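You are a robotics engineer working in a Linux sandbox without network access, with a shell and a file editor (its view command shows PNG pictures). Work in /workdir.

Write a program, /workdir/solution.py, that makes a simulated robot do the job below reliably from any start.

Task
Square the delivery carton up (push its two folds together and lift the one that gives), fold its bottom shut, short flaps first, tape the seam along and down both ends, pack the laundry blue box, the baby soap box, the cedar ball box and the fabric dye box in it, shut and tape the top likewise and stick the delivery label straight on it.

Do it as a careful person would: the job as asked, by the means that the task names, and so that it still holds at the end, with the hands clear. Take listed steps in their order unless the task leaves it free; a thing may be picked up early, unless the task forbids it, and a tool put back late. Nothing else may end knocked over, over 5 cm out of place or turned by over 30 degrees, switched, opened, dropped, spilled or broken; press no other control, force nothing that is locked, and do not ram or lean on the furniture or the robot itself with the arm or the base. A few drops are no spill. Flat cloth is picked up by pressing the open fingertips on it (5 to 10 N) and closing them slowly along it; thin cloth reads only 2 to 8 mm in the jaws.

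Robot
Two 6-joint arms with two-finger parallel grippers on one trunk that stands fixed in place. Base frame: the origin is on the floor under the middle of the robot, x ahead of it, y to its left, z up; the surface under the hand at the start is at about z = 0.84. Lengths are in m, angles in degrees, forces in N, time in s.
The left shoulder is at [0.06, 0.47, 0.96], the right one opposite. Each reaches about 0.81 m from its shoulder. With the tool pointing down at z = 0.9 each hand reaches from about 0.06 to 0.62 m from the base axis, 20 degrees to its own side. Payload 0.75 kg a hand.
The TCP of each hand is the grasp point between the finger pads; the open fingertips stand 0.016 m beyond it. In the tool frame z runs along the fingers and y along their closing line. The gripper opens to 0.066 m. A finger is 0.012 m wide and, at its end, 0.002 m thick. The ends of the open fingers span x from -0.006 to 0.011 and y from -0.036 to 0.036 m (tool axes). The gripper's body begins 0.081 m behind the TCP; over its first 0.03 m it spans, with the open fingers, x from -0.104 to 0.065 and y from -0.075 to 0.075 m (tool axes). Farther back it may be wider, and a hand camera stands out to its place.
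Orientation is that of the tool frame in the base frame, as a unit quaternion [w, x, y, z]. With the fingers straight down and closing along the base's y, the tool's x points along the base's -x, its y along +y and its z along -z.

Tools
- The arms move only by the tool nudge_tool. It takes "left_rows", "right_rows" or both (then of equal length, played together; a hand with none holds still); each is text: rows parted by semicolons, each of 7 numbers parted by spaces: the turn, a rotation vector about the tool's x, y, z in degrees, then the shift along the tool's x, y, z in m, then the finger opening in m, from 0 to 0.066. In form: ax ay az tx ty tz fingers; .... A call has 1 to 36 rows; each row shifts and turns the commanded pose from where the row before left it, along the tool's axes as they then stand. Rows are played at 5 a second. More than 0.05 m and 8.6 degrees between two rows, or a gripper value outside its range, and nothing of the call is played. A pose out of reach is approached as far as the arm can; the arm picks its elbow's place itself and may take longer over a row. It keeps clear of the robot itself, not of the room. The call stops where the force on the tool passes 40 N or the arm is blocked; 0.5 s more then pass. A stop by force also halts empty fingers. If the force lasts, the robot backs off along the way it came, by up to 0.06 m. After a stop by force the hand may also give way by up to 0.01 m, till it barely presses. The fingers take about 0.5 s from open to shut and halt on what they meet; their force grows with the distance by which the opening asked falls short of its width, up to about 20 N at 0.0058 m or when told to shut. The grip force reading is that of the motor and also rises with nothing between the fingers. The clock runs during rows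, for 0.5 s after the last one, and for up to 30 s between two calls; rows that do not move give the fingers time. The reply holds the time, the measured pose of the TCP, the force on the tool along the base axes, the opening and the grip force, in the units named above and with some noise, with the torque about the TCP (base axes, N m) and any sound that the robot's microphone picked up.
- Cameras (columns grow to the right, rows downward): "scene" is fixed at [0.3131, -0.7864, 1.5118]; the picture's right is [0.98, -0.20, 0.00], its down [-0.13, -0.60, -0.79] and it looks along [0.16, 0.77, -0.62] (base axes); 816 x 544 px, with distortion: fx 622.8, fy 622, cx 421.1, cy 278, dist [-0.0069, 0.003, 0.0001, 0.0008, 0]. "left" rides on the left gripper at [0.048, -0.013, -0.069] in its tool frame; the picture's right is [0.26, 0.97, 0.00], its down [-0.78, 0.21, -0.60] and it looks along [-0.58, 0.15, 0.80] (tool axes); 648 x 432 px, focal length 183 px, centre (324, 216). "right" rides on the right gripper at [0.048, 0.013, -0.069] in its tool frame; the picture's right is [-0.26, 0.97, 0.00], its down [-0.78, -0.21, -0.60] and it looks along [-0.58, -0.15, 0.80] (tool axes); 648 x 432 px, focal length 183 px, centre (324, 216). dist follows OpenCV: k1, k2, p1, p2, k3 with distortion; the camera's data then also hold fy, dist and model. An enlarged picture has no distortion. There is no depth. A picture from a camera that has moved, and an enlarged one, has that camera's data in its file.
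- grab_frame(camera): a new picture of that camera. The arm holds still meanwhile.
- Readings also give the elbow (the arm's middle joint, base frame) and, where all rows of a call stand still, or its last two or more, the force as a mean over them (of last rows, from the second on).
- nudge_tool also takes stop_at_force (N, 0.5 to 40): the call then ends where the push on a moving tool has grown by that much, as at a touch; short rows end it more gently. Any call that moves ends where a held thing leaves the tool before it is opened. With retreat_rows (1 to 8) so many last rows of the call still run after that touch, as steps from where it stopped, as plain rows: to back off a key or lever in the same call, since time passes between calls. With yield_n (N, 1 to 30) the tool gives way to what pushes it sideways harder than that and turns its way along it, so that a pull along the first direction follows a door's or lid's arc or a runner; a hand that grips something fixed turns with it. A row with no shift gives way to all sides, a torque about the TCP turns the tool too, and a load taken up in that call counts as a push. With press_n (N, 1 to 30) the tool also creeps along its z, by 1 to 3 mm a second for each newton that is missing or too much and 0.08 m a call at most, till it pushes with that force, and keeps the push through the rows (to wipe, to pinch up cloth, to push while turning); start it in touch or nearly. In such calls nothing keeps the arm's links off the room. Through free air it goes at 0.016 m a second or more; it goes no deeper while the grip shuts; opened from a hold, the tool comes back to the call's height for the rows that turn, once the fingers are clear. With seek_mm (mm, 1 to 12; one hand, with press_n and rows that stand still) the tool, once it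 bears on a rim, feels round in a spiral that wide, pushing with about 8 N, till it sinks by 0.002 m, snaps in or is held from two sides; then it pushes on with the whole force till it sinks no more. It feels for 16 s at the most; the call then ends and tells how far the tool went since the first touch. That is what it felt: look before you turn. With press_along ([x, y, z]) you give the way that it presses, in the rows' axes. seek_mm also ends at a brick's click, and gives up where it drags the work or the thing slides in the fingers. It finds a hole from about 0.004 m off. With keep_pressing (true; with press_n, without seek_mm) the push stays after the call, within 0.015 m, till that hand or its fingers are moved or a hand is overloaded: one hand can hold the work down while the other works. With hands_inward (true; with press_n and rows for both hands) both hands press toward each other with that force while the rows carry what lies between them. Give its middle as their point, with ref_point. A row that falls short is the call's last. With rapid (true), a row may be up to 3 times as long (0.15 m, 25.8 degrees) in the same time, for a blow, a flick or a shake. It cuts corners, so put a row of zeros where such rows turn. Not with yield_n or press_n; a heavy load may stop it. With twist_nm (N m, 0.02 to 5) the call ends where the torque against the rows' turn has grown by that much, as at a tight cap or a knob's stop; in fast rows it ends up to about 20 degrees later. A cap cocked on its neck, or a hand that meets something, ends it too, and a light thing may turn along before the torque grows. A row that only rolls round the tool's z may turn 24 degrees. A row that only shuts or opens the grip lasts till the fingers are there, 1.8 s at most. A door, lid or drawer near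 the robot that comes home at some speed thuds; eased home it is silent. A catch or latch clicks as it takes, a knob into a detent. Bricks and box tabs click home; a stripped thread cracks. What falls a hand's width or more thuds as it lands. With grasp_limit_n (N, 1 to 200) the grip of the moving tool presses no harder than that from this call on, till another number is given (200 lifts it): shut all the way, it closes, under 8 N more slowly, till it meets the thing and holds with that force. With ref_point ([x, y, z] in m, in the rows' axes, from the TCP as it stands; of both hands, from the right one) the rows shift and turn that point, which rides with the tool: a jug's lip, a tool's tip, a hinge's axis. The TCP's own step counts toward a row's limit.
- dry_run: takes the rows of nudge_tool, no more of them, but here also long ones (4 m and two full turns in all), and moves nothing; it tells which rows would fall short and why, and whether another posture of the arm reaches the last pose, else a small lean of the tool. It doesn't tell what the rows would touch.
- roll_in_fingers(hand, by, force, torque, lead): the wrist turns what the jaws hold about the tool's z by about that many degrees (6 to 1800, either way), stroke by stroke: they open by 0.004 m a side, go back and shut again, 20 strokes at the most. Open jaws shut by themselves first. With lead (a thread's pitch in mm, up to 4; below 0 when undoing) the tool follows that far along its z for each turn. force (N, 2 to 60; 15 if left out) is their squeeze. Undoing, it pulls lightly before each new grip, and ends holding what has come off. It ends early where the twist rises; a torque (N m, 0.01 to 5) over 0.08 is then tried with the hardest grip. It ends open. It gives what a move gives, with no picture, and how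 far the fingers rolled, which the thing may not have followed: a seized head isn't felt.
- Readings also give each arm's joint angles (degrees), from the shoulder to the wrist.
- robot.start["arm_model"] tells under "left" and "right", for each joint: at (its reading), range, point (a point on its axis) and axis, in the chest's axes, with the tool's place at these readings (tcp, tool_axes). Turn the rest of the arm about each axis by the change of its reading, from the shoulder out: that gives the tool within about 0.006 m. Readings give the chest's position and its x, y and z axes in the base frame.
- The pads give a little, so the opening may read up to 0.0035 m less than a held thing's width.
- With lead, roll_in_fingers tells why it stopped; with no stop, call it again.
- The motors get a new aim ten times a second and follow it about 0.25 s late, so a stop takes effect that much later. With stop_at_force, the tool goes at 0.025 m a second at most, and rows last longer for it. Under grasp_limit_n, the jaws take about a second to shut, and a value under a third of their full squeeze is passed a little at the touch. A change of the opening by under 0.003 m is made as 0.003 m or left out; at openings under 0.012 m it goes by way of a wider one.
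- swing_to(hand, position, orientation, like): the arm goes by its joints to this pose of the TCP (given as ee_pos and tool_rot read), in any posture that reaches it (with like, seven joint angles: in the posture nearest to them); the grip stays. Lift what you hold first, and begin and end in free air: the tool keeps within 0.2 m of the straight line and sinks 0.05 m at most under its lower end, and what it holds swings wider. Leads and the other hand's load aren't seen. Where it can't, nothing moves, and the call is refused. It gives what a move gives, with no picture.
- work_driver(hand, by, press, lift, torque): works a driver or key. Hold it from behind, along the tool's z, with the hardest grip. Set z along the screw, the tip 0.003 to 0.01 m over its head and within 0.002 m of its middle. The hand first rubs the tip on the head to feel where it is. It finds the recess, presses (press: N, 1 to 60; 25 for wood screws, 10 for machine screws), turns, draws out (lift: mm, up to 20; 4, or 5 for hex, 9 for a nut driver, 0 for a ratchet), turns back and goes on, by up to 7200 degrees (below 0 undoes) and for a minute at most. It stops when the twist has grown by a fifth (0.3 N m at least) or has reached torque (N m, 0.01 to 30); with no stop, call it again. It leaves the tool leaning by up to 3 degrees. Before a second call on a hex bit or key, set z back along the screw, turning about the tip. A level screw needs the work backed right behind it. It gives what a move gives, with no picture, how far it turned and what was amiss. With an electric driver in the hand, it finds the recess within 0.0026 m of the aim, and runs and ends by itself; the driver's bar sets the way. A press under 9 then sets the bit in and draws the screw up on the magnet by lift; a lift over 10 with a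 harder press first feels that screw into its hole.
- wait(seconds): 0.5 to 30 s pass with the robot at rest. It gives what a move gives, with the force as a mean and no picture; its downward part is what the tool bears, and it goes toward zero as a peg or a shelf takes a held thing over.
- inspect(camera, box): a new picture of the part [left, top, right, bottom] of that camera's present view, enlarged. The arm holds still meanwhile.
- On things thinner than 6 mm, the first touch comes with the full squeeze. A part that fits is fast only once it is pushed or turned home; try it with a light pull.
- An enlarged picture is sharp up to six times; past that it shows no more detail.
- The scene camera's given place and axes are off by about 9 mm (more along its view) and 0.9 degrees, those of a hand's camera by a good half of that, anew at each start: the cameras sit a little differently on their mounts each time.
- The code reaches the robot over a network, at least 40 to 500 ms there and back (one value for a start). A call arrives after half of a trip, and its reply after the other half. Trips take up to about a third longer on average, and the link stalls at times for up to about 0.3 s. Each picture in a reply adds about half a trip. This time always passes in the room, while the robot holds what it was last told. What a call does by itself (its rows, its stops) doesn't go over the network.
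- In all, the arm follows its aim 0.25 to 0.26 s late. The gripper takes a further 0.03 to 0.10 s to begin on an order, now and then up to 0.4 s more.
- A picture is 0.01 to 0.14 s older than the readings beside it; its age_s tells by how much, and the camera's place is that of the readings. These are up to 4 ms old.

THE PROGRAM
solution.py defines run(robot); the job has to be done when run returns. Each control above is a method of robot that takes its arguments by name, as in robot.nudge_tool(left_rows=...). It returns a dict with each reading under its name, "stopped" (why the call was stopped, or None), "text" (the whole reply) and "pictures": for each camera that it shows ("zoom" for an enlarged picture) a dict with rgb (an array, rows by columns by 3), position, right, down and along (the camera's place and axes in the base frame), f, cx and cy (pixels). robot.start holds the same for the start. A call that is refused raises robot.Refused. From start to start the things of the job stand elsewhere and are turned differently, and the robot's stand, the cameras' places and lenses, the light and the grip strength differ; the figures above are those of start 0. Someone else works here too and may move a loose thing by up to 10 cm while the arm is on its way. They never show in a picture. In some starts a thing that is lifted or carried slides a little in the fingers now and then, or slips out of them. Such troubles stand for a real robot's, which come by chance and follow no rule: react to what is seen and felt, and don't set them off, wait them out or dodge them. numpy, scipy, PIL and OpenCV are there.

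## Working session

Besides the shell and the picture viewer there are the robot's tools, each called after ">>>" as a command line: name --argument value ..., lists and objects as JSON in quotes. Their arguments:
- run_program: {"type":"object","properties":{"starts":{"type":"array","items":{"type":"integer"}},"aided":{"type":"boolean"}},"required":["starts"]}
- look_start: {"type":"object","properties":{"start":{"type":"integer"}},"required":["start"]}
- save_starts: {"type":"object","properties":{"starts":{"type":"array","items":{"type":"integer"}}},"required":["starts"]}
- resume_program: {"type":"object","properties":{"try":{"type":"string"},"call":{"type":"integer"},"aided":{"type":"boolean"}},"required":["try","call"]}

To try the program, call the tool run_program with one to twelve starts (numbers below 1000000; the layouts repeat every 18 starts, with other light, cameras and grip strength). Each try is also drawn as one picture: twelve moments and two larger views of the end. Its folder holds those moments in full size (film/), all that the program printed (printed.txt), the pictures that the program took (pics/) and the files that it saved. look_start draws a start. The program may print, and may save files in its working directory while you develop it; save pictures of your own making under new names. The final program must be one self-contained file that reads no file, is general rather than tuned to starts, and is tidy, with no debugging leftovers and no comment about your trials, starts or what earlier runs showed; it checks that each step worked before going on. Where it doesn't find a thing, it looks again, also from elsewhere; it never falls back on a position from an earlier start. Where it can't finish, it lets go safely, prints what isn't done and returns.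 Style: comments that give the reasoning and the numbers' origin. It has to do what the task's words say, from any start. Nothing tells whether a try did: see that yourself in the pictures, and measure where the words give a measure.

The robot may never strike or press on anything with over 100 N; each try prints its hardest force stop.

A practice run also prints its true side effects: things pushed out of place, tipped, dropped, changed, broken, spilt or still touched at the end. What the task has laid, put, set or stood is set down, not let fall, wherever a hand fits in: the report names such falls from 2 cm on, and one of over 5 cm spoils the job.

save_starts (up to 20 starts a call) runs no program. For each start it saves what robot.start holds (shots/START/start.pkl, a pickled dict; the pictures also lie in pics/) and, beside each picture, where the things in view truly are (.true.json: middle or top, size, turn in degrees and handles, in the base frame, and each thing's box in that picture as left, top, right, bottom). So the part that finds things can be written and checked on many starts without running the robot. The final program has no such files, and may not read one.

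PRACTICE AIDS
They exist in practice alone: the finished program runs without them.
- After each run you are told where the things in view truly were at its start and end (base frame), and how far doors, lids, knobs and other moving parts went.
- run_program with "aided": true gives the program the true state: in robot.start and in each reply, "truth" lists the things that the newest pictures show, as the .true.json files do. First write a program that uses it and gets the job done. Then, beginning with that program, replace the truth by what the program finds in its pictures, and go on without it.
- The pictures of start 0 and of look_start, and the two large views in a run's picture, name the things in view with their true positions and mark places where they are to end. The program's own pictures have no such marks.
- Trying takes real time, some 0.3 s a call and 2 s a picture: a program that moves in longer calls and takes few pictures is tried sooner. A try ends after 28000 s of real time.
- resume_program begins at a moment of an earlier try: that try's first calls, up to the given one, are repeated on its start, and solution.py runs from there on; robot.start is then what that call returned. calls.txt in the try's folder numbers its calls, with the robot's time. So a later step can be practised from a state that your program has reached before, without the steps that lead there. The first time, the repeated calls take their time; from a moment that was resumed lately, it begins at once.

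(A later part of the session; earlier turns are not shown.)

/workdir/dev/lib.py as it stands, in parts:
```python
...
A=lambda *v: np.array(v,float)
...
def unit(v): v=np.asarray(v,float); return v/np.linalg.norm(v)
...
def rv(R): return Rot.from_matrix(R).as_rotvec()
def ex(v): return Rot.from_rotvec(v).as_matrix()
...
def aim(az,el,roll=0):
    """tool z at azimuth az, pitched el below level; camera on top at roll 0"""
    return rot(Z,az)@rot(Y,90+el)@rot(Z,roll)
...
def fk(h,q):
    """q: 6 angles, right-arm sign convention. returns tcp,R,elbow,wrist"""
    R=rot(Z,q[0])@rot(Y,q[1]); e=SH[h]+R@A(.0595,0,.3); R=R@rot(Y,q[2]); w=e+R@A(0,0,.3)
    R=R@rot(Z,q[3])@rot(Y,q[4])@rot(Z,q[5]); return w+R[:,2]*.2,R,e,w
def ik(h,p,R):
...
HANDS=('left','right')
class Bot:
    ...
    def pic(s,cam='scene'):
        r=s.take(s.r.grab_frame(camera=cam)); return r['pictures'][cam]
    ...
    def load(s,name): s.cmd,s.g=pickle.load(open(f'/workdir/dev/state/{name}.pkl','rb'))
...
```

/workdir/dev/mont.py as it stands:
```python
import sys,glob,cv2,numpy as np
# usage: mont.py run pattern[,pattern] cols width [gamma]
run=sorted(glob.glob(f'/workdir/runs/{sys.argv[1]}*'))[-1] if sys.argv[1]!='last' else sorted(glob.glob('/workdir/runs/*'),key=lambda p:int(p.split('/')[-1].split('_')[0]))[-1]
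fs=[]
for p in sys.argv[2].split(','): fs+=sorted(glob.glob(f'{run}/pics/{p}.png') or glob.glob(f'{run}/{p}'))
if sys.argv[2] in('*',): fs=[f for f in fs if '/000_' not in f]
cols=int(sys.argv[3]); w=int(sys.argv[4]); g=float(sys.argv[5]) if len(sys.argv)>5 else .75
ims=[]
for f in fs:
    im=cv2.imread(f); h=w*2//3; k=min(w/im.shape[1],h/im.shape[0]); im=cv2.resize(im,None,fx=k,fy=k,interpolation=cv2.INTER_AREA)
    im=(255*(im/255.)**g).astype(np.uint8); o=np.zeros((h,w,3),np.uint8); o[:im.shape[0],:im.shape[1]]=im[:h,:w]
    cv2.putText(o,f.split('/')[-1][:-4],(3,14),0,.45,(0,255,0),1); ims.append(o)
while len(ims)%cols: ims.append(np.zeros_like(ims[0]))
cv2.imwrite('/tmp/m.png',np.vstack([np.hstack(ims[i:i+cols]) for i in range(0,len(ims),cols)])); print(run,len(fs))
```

```bash
cd /workdir; ls runs; cat > dev/sysid.py <<'E'
import sys,glob; sys.path.insert(0,'/workdir/dev')
from lib import *
for f in sorted(glob.glob('/workdir/runs/*/log.pkl')):
    D=pickle.load(open(f,'rb')); L=D['log']
    for h in HANDS:
        rows=[]; prev=None
        for e in L:
            if e['h']!=h: continue
            s=ik(h,*e['cmd'])
            if not s: prev=None; continue
            qc=min(s,key=lambda q:np.abs(q-e['q']).sum())
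            if e['kind']=='nudge' and prev is not None: rows.append((qc-e['q'],np.sign(qc-prev),np.abs(qc-prev),e))
            prev=qc
        E=np.array([r[0] for r in rows]); S=np.array([r[1] for r in rows]); M=np.array([r[2] for r in rows])
        print(f.split('/')[-2],h)
        for j in range(6):
            ok=M[:,j]>2.5
            print('  j%d up %.2f+-%.2f down %.2f+-%.2f'%(j,E[ok&(S[:,j]>0),j].mean(),E[ok&(S[:,j]>0),j].std(),E[ok&(S[:,j]<0),j].mean(),E[ok&(S[:,j]<0),j].std()),end=';')
        print(' fkerr',np.max([np.linalg.norm(fk(h,r[3]['q'])[0]-r[3]['p']) for r in rows]).round(4))
E
python3 dev/sysid.py
```

```text
002_start1
003_start0
004_start0
005_start2
006_start0
007_start0
008_start0
009_start0
009_start3
009_start8
009_start0 left
  j0 up 0.12+-0.14 down -0.19+-0.14;  j1 up -0.38+-0.24 down -2.53+-0.31;  j2 up 0.07+-0.33 down -0.80+-0.33;  j3 up 0.16+-0.34 down -0.34+-0.31;  j4 up 0.19+-0.22 down -0.35+-0.22;  j5 up 0.18+-0.33 down -0.20+-0.30; fkerr 0.0009
009_start0 right
  j0 up 0.18+-0.20 down -0.11+-0.16;  j1 up -0.13+-0.21 down -2.08+-0.49;  j2 up 0.06+-0.30 down -0.92+-0.24;  j3 up 0.18+-0.34 down -0.24+-0.15;  j4 up 0.23+-0.20 down -0.27+-0.29;  j5 up 0.26+-0.22 down -0.07+-0.37; fkerr 0.0012
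009_start3 left
  j0 up 0.20+-0.14 down -0.16+-0.12;  j1 up -0.25+-0.19 down -2.56+-0.22;  j2 up 0.14+-0.34 down -0.94+-0.36;  j3 up 0.03+-0.45 down -0.38+-0.27;  j4 up 0.25+-0.28 down -0.25+-0.20;  j5 up 0.17+-0.50 down -0.14+-0.30; fkerr 0.0011
009_start3 right
  j0 up 0.10+-0.15 down -0.20+-0.16;  j1 up -0.11+-0.27 down -2.04+-0.38;  j2 up -0.10+-0.38 down -0.80+-0.40;  j3 up 0.14+-0.21 down -0.18+-0.26;  j4 up 0.27+-0.22 down -0.24+-0.31;  j5 up 0.20+-0.19 down -0.24+-0.22; fkerr 0.0011
009_start8 left
  j0 up 0.16+-0.07 down -0.16+-0.06;  j1 up -0.29+-0.15 down -2.55+-0.25;  j2 up 0.06+-0.19 down -0.94+-0.21;  j3 up 0.22+-0.31 down -0.13+-0.31;  j4 up 0.22+-0.21 down -0.29+-0.20;  j5 up 0.20+-0.27 down -0.23+-0.31; fkerr 0.0009
009_start8 right
  j0 up 0.14+-0.07 down -0.16+-0.08;  j1 up -0.19+-0.17 down -1.99+-0.36;  j2 up 0.15+-0.24 down -0.90+-0.15;  j3 up 0.24+-0.15 down -0.15+-0.19;  j4 up 0.26+-0.19 down -0.30+-0.19;  j5 up 0.18+-0.11 down -0.13+-0.13; fkerr 0.0008
```

```bash
cd /workdir
cat > dev/vis.py <<'E'
from lib import *
from scipy.optimize import least_squares
from scipy.ndimage import map_coordinates, gaussian_filter1d
TH=.0035
CORN=np.array([[i,j,k] for i in(-1,1) for j in(-1,1) for k in(-1,1)],float)
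EDG=[(a,b) for a in range(8) for b in range(a+1,8) if np.abs(CORN[a]-CORN[b]).sum()==2]
def box(c,R,size): return np.asarray(c)+(CORN*np.asarray(size)/2)@R.T
def carton(shear,flaps=np.zeros((2,4))):
    """tube frame: x along tube (bottom flaps at -x), y along front wall, z up from front wall's outer face; origin mid of the front wall's outer face.
    walls order: front,right,back,left. flaps[0]=bottom,[1]=top"""
    a=math.radians(shear); s=A(0,-.15*math.cos(a),.15*math.sin(a))
    P=[A(0,.11,TH),A(0,-.11,TH),A(0,-.11,TH)+s,A(0,.11,TH)+s]; out=[]
    for i in range(4):
        p,q=P[i],P[(i+1)%4]; t=unit(q-p); n=np.cross(X,t); L=np.linalg.norm(q-p); m=(p+q)/2+n*TH/2
        h=.0505 if i%2==0 else .0467
        out.append(box(m,np.column_stack([X,t,n]),(2*h,L,TH)))
        for e,sg in enumerate((-1,1)):
            f=math.radians(flaps[e][i]); d=sg*X*math.cos(f)-n*math.sin(f)
            out.append(box(m+sg*X*h+d*.038,np.column_stack([d,t,np.cross(d,t)]),(.076,L-.007,TH)))
    return np.array(out)
class Cam:
    def __init__(s,pic,p=None,R=None):
        s.p=np.asarray(pic['position'],float) if p is None else p
        s.R=Rot.from_matrix(np.column_stack([pic['right'],pic['down'],pic['along']])).as_matrix() if R is None else R
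        s.pic=pic; s.rgb=pic['rgb']; s.H,s.W=s.rgb.shape[:2]; s.dist=pic.get('dist')
    def moved(s,d): return Cam(s.pic,s.p+d[:3],ex(d[3:])@s.R)
    def proj(s,P):
        Q=(np.asarray(P)-s.p)@s.R; z=np.maximum(Q[...,2],1e-3); x,y=Q[...,0]/z,Q[...,1]/z
        if s.dist is not None:
            k1,k2,p1,p2,k3=s.dist; r=np.minimum(x*x+y*y,2); g=1+r*(k1+r*(k2+r*k3)); x,y=x*g+2*p1*x*y+p2*(r+2*x*x),y*g+p1*(r+2*y*y)+2*p2*x*y
        return np.stack([s.pic['cx']-.5+s.pic['f']*x,s.pic['cy']-.5+s.pic.get('fy',s.pic['f'])*y],-1)
    def depth(s,P): return (np.asarray(P)-s.p)@s.R[:,2]
def hits(o,P,boxes,tmax=np.inf):
    """does ray o->P (to tmax times its length) pass through any box"""
    c=boxes.mean(1); E=np.stack([boxes[:,4]-boxes[:,0],boxes[:,2]-boxes[:,0],boxes[:,1]-boxes[:,0]],1)/2; E=E/(E*E).sum(2,keepdims=True)
    a=np.einsum('bij,bj->bi',E,o-c)[:,None]; d=np.einsum('bij,nj->bni',E,P-o); d=np.where(np.abs(d)<1e-9,1e-9,d)
    t0,t1=(-1-a)/d,(1-a)/d; lo=np.minimum(t0,t1).max(2); hi=np.maximum(t0,t1).min(2)
    return ((lo<hi)&(hi>0)&(lo<tmax)).any(0)
def outline(cam,boxes,step=.008):
    """silhouette samples: index (box,a,b,t) and outward image normal"""
    idx=[]
    for i,B in enumerate(boxes):
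        for a,b in EDG:
            n=int(np.linalg.norm(B[a]-B[b])/step)
            idx+=[(i,a,b,(k+.5)/n) for k in range(n)]
    idx=np.array(idx); P=at(boxes,idx); I=idx[:,:3].astype(int); T=boxes[I[:,0],I[:,2]]-boxes[I[:,0],I[:,1]]
    N=np.cross(T,P-cam.p); N/=np.linalg.norm(N,axis=1)[:,None]
    h1,h2=hits(cam.p,P+N*.0003,boxes),hits(cam.p,P-N*.0003,boxes); N[h1]*=-1
    uv=cam.proj(P); ok=(h1!=h2)&(cam.depth(P)>.02)&(uv>3).all(1)&(uv<[cam.W-4,cam.H-4]).all(1)
    ok[ok]&=~hits(cam.p,(P+N*.006)[ok],boxes)
    t=cam.proj(P+T*.001)-uv; n=np.column_stack([t[:,1],-t[:,0]]); n/=np.linalg.norm(n,axis=1)[:,None]+1e-12
    n*=np.sign(((cam.proj(P+N*.001)-uv)*n).sum(1))[:,None]
    return idx[ok],n[ok]
def at(boxes,idx):
    I=idx[:,:3].astype(int); t=idx[:,3:]; return boxes[I[:,0],I[:,1]]*(1-t)+boxes[I[:,0],I[:,2]]*t
def warm(rgb):
    f=cv2.GaussianBlur(rgb.astype(np.float32),(0,0),.7); return (f[...,0]-f[...,2])/(f.sum(2)+15),f.mean(2)
def search(cam,uv,n,rng):
    if '_w' not in cam.pic: cam.pic['_w']=warm(cam.rgb)
    w,lum=cam.pic['_w']; s=np.arange(-rng-4,rng+4.1,.5); t=n[:,::-1]*[1,-1]
    def prof(im): return np.mean([map_coordinates(im,np.moveaxis((uv+t*k)[:,None]+n[:,None]*s[None,:,None],-1,0)[::-1],order=1,mode='nearest') for k in(-1.5,0,1.5)],0)
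    W,L=prof(w),prof(lum); G=-gaussian_filter1d(W,1.5,axis=1,order=1)[:,8:-8]
    ins,outs=W[:,2:-14],W[:,14:-2]; Lo=L[:,14:-2]; Li=L[:,2:-14]
    G=G*(ins>.07)*(ins<.3)*(outs<.6*ins)*(Lo>40)*(Li>40)
    k=np.clip(G.argmax(1),1,G.shape[1]-2); r=np.arange(len(k)); a,b,c=G[r,k-1],G[r,k],G[r,k+1]
    d=s[8:-8][k]+.25*(a-c)/np.minimum(a-2*b+c,-1e-9)*((a>0)&(c>0)); return uv+n*np.clip(d,-rng,rng)[:,None],b>.008
def fitcam(cam,boxes,rngs=(24,12,5,3)):
    c0=cam; x=np.zeros(6)
    for rng in rngs:
        idx,n=outline(cam,boxes); P=at(boxes,idx); q,ok=search(cam,cam.proj(P),n,rng); P,q,n=P[ok],q[ok],n[ok]
        if len(P)<20: return None
        f=lambda x: np.r_[((c0.moved(x).proj(P)-q)*n).sum(1),x[:3]/.05,x[3:]/.2]
        x=least_squares(f,x,loss='cauchy',f_scale=rng/6,x_scale=.01).x; cam=c0.moved(x)
    r=f(x)[:-6]; return cam,P,q,n,r
def draw(cam,boxes,im=None,col=(0,255,0)):
    im=cam.rgb[:,:,::-1].copy() if im is None else im
    for B in boxes:
        if cam.depth(B).min()<.01: continue
        uv=(cam.proj(B)*8).astype(int)
        for a,b in EDG: cv2.line(im,tuple(map(int,uv[a])),tuple(map(int,uv[b])),col,1,cv2.LINE_AA,3)
    return im
E
cat > dev/cal1.py <<'E'
import sys,glob; sys.path.insert(0,'/workdir/dev')
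from vis import *
ims=[]; ALL=[]
for f in sorted(glob.glob('/workdir/runs/009*/log.pkl')):
    D=pickle.load(open(f,'rb')); B=carton(2)+A(D['c'][0],D['c'][1]+.075,.84); obs=[]
    c=Cam(D['scene']); r=fitcam(c,B); print('scene',(r[0].p-c.p)*1000,np.degrees(rv(r[0].R@c.R.T)),np.median(np.abs(r[4])))
    for e in D['log']:
        if e['pic'] is None: continue
        c=Cam(e['pic']); r=fitcam(c,B)
        if r is None: continue
        g=np.abs(r[4])<1
        e2={k:v for k,v in e.items() if k!='pic'}; e2.update(P=r[1][g],uv=r[2][g],n=r[3][g],cam=(c.p,c.R),fit=(r[0].p,r[0].R)); obs.append(e2)
        if 'start0' in f and len(obs)%3==0: print(e['h'],e['q'].round(0),((r[0].p-c.p)*1000).round(1),np.degrees(rv(r[0].R@c.R.T)).round(1),g.sum(),len(g),np.median(np.abs(r[4])).round(2))
        if len(ims)<4:
            im=draw(r[0],B)
            for q in r[2]: cv2.circle(im,(int(q[0]),int(q[1])),1,(0,0,255),-1)
            ims.append(im)
    ALL.append(obs)
pickle.dump(ALL,open('/workdir/dev/obs.pkl','wb'))
cv2.imwrite('/tmp/m.png',np.vstack([np.hstack(ims[:2]),np.hstack(ims[2:4])]))
E
python3 dev/cal1.py
```

```text
scene [-11.1503  68.1547  60.6136] [-6.2228  0.5966  0.2804] 0.1745791037514325
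left [-79.  21.  86.  79.  52.  74.] [-19.   11.9 -48. ] [-0.2 -3.1  3.4] 133 152 0.08
left [-44.  34.  49. -40.  85. -87.] [-17.4  -1.3   6.6] [-2.4 -1.3  0.8] 183 206 0.18
left [-39.  34.  64. -73.  72. -69.] [-141.9   -7.1  -91.8] [ -3.3 -28.2   5. ] 70 112 0.23
left [-64.  20.  67.  14.  68. -23.] [-16.3  -0.6 -15.9] [-2.1  0.8  0.7] 126 132 0.2
left [-77.  11.  89.  64.  71.  24.] [-19.6   6.2 -28.1] [-0.1  1.1  2.7] 107 117 0.13
left [-39.  37.  55. -59.  58. -47.] [-48.5  12.2   6.2] [-4.7 -7.6  1.7] 105 131 0.22
left [-37.  40.  54. -54.  67. -28.] [-4.6  3.1 18.9] [-3.  -0.5  1. ] 94 139 0.33
right [ 49.  18.  68.  -0.  96. -12.] [-34.5 -14.2 -50.3] [  1.1 -11.1   2.7] 58 72 0.14
right [-11.  18. 106.  86.  82.  50.] [-5.7 28.4 -0.7] [-7.6 -0.5 -2.1] 67 97 0.26
right [ -1.  12.  72.  44.  96. 104.] [-3.   5.4 -6.6] [-1.8 -1.9  0.4] 204 211 0.13
right [ 16.  -9.  96.   7.  78. -30.] [ 3.7  2.5 -4.1] [-0.8 -2.4  2. ] 159 162 0.17
right [19. 27. 69. 45. 95. 68.] [  6.3  30.  -18.8] [-3.7  0.1  2.5] 68 90 0.19
right [ 37.  -3. 105. -28.  81.  -5.] [ 5.4  1.7 -3.4] [-0.3 -1.   3.1] 122 122 0.09
right [ 36.   0.  91. -15. 101. -41.] [-32.5  -3.1 -43.5] [ 0.8 -9.   3.1] 106 119 0.22
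scene [ 2.2408 15.3555 -9.0219] [-0.9413 -1.0522 -1.1149] 0.20410853890071523
scene [-73.6745  73.1804   0.7117] [-5.0067 -5.3823 -2.5681] 0.1639793008611545
```

View /tmp/m.png

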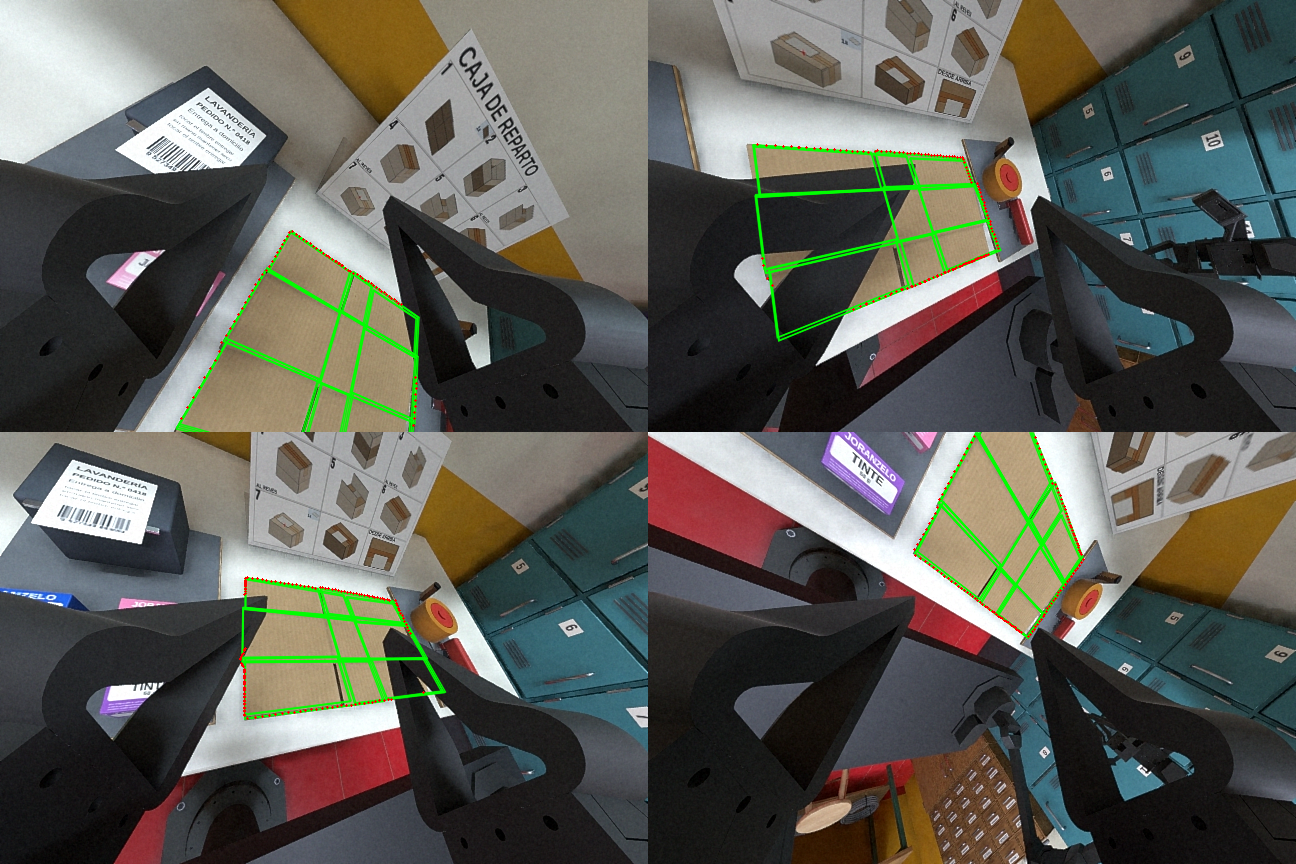

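```bash
cd /workdir; cat >> dev/vis.py <<'E'
def chain(h,q):
    R=np.eye(3); o=SH[h].copy(); fr=[]
    for j,(ax,off) in enumerate(((Z,0*X),(Y,0*X),(Y,A(.0595,0,.3)),(Z,A(0,0,.2)),(Y,A(0,0,.1)),(Z,A(0,0,.07)))):
        o=o+R@off; R=R@ex(ax*math.radians(q[j])); fr.append((o,R,R@ax))
    return fr,o+R[:,2]*.13,R
MASS=[(1,.80,A(.02,0,.227)),(2,.39,A(0,0,.105)),(3,.27,A(0,0,.05)),(4,.13,A(0,0,.047)),(5,.60,A(-.015,0,.045))]
def gravity(h,q,load=0,at=None):
    fr,p,R=chain(h,q); t=np.zeros(6)
    for l,m,c in MASS+([(5,load,A(0,0,.13)+(0 if at is None else at))] if load else []):
        P=fr[l][0]+fr[l][1]@c
        for j in range(l+1): t[j]+=np.cross(P-fr[j][0],-9.81*m*Z)@fr[j][2]
    return t
def fingermask(pic):
    g=cv2.GaussianBlur(pic['rgb'].astype(np.float32),(0,0),1.5); return g
E
cat > dev/cal2.py <<'E'
import sys,glob; sys.path.insert(0,'/workdir/dev')
from vis import *
OUT=[]
for f in sorted(glob.glob('/workdir/runs/009*/log.pkl')):
    D=pickle.load(open(f,'rb')); B=carton(2)+A(D['c'][0],D['c'][1]+.075,.84)
    for h in HANDS:
        L=[e for e in D['log'] if e['h']==h]; E=[]
        for i,e in enumerate(L):
            if e['pic'] is not None: e['dq']=e['q']-L[i-1]['q']; E.append(e)
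        # finger mask: pixels that stay dark in every picture
        mx=np.percentile([cv2.GaussianBlur(e['pic']['rgb'],(0,0),1.5).astype(float).mean(2) for e in E],90,axis=0)
        sd=np.std([warm(e['pic']['rgb'])[0] for e in E],axis=0); mask=cv2.dilate(cv2.morphologyEx((sd<.035).astype(np.uint8),cv2.MORPH_OPEN,np.ones((3,3))),np.ones((11,11)))
        cv2.imwrite(f'/tmp/mask_{h}.png',mask*255)
        for e in E:
            c=Cam(e['pic']); e['c']=c; p,R=fk(h,e['q'])[:2]; e['mp']=e['R'].T@(c.p-e['p']); e['mR']=e['R'].T@c.R; e['tau']=gravity(h,e['q'])
            e['dp']=c.p-(p+R@e['mp']); e['dR']=c.R@(R@e['mR']).T
        def camof(e,x):
            dq=x[:6]+np.r_[0,x[12:17]]*e['tau']+np.r_[0,x[17:22]]*np.tanh(e['tau']/A(1,.2,.2,.05,.05,.01))+x[22:28]*np.sign(e['dq'])
            _,p,R=chain(h,e['q']+dq); return Cam(e['pic'],p+R@(e['mp']+x[6:9]/1000)+e['dp'],e['dR']@R@ex(np.radians(x[9:12]))@e['mR'])
        sig=np.r_[[2]*6,[4]*3,[.6]*3,.3,.4,2,2,5,[.5]*5,[.3]*6]
        x=np.zeros(28)
        for rng in (22,12,6,3):
            for e in E:
                cam=camof(e,x); idx,n=outline(cam,B,.012); P=at(B,idx); uv=cam.proj(P); q,ok=search(cam,uv,n,rng)
                qi=np.clip(q.astype(int),0,[647,431]); ok&=mask[qi[:,1],qi[:,0]]==0; e['obs']=(P[ok],q[ok],n[ok])
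            def res(x): return [((camof(e,x).proj(e['obs'][0])-e['obs'][1])*e['obs'][2]).sum(1) for e in E]
            x=least_squares(lambda x:np.r_[np.concatenate(res(x))/3,x/sig*rng/6],x,loss='cauchy',f_scale=rng/10,max_nfev=12).x
        r=np.concatenate(res(x))
        print(f.split('/')[-2],h,'med|r| %.2f rms %.2f n %d'%(np.median(np.abs(r)),r.std(),len(r)))
        print('  off',x[:6].round(2),'mount',x[6:12].round(1),'\n  k',x[12:17].round(2),'bl',x[17:22].round(2),'dir',x[22:].round(2))
        d=np.array([np.r_[(chain(h,e['q']+x[:6]+np.r_[0,x[12:17]]*e['tau']+np.r_[0,x[17:22]]*np.sign(e['tau']))[1]-fk(h,e['q'])[0])*1000] for e in E]); print('  tcp err',d.mean(0).round(1),d.std(0).round(1))
        OUT.append((f,h,x,[{k:v for k,v in e.items() if k not in('pic','c')} for e in E]))
pickle.dump(OUT,open('/workdir/dev/obs.pkl','wb'))
E
time python3 dev/cal2.py
```

```text
009_start0 left med|r| 0.30 rms 1.16 n 1960
  off [ 1.61 -1.07  0.99 -5.06  0.08  0.64] mount [-0.3 -1.7 -2.7  0.5  0.   0.1] 
  k [ 0.05 -0.11  0.13 -0.43 -2.22] bl [-0.04  0.04  0.02  0.11  0.14] dir [ 0.   -0.02 -0.   -0.01  0.03  0.05]
  tcp err [5.7 6.8 6. ] [ 5.5  3.8 10.5]
009_start0 right med|r| 0.26 rms 0.49 n 1871
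  off [ 0.57 -1.1   1.19 -0.99 -1.71 -1.75] mount [-5.4 -2.6  5.3 -0.2 -0.3 -0.1] 
  k [ 0.04 -0.02  0.48  0.1   5.82] bl [-0.04  0.04  0.01 -0.02 -0.23] dir [ 0.   -0.02 -0.02  0.02  0.01  0.02]
  tcp err [-0.6  0.9  0.3] [1.2 1.3 1.9]
009_start3 left med|r| 0.24 rms 0.41 n 1772
  off [-0.21  0.46  0.78  0.88  0.17 -2.75] mount [ 6.5 -6.  -1.9  0.5 -0.2 -0. ] 
  k [-0.04 -0.26 -0.47 -0.21 -2.38] bl [ 0.03  0.03 -0.01  0.03  0.08] dir [0.   0.01 0.02 0.   0.02 0.  ]
  tcp err [-0.  -0.  -2.4] [1.  1.  0.7]
009_start3 right med|r| 0.36 rms 0.61 n 1960
  off [ 1.72  0.29  1.16 -4.25 -0.97  4.18] mount [-0.8 -1.6  2.7  0.3  0.6  0.1] 
  k [ 0.01 -0.38 -0.78 -0.05  2.12] bl [ 0.02  0.04  0.11 -0.08 -0.14] dir [-0.01 -0.04 -0.04 -0.04 -0.03  0.01]
  tcp err [ 2.1  4.1 -0.4] [3.5 3.4 6.2]
009_start8 left med|r| 0.19 rms 0.34 n 2021
  off [-0.47  0.56 -0.67  2.35  2.13 -2.6 ] mount [ 1.1  0.9 -4.1  0.2  0.4 -0.1] 
  k [-0.03  0.05 -0.05  0.13 -0.67] bl [ 0.03 -0.03  0.02 -0.03  0.01] dir [-0.01 -0.02 -0.01 -0.02  0.01  0.  ]
  tcp err [-1.7  2.4 -0.8] [4.2 3.1 4.7]
009_start8 right med|r| 0.25 rms 0.39 n 1884
  off [ 0.53 -0.95  1.94 -0.69 -0.74  2.5 ] mount [-1.7  3.   6.3 -0.1  0.4  0. ] 
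  k [ 0.07 -0.44  0.35  0.77  1.28] bl [-0.04  0.03  0.    0.01 -0.09] dir [-0.01  0.01 -0.    0.02 -0.03 -0.02]
  tcp err [-1.6  1.1  1.4] [0.7 0.8 1.3]
real	0m21.273s
user	0m32.199s
sys	0m0.639s
```

```bash
cd /workdir; cat > dev/sysid.py <<'E'
import sys,glob; sys.path.insert(0,'/workdir/dev')
from vis import *
for f in sorted(glob.glob('/workdir/runs/009*/log.pkl')):
    D=pickle.load(open(f,'rb')); L=D['log']
    for h in HANDS:
        rows=[]; prev=None
        for e in L:
            if e['h']!=h: continue
            s=ik(h,*e['cmd'])
            if not s: prev=None; continue
            qc=min(s,key=lambda q:np.abs(q-e['q']).sum())
            if e['kind']=='nudge' and prev is not None: rows.append((qc-e['q'],np.sign(qc-prev),np.abs(qc-prev),gravity(h,e['q'])))
            prev=qc
        E,S,M,T=[np.array([r[i] for r in rows]) for i in range(4)]
        o=f.split('/')[-2][4:]+' '+h[0]
        for j in range(6):
            ok=M[:,j]>2.5; Am=np.column_stack([T[ok,j],S[ok,j],S[ok,j]*np.abs(T[ok,j])])
            x=least_squares(lambda x:np.r_[Am@x-E[ok,j],x*.1],np.zeros(3),loss='cauchy',f_scale=.1).x
            o+=' |%.2f %.2f %.2f m%.2f'%(*x,np.median(np.abs(Am@x-E[ok,j])))
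        print(o)
print(T.mean(0),T.std(0))
E
python3 dev/sysid.py
```

```text
start0 l |0.00 0.17 0.00 m0.11 |-0.22 0.63 0.08 m0.17 |-0.09 0.28 0.03 m0.25 |-0.65 0.34 -0.13 m0.18 |-0.27 0.29 -0.12 m0.14 |-0.76 0.25 -0.34 m0.19
start0 r |0.00 0.16 0.00 m0.10 |-0.23 0.61 0.09 m0.12 |-0.10 0.22 0.08 m0.15 |-0.43 0.22 0.10 m0.06 |-0.19 0.16 0.54 m0.18 |0.05 0.19 0.11 m0.16
start3 l |0.00 0.18 0.00 m0.09 |-0.23 0.80 0.06 m0.11 |-0.11 0.63 -0.04 m0.23 |-0.80 0.08 0.40 m0.07 |-0.10 0.39 -0.66 m0.15 |-0.26 0.16 1.02 m0.18
start3 r |0.00 0.16 0.00 m0.12 |-0.20 0.32 0.13 m0.17 |-0.15 -0.08 0.18 m0.21 |-0.64 0.20 -0.10 m0.11 |0.09 0.20 0.60 m0.14 |0.19 0.17 0.44 m0.12
start8 l |0.00 0.16 0.00 m0.04 |-0.21 0.45 0.10 m0.06 |-0.12 0.41 0.01 m0.12 |-0.36 0.05 0.30 m0.16 |-0.29 0.35 -0.30 m0.13 |-1.68 0.23 1.47 m0.16
start8 r |0.00 0.14 0.00 m0.05 |-0.23 0.45 0.10 m0.12 |-0.12 1.06 -0.16 m0.13 |-0.48 0.25 -0.26 m0.07 |-0.58 0.27 -0.14 m0.08 |-0.01 0.14 -0.15 m0.10
[ 0.      4.8365  3.2879 -0.0838  0.0696 -0.0013] [0.     1.3848 0.1763 0.2753 0.1289 0.0302]
```

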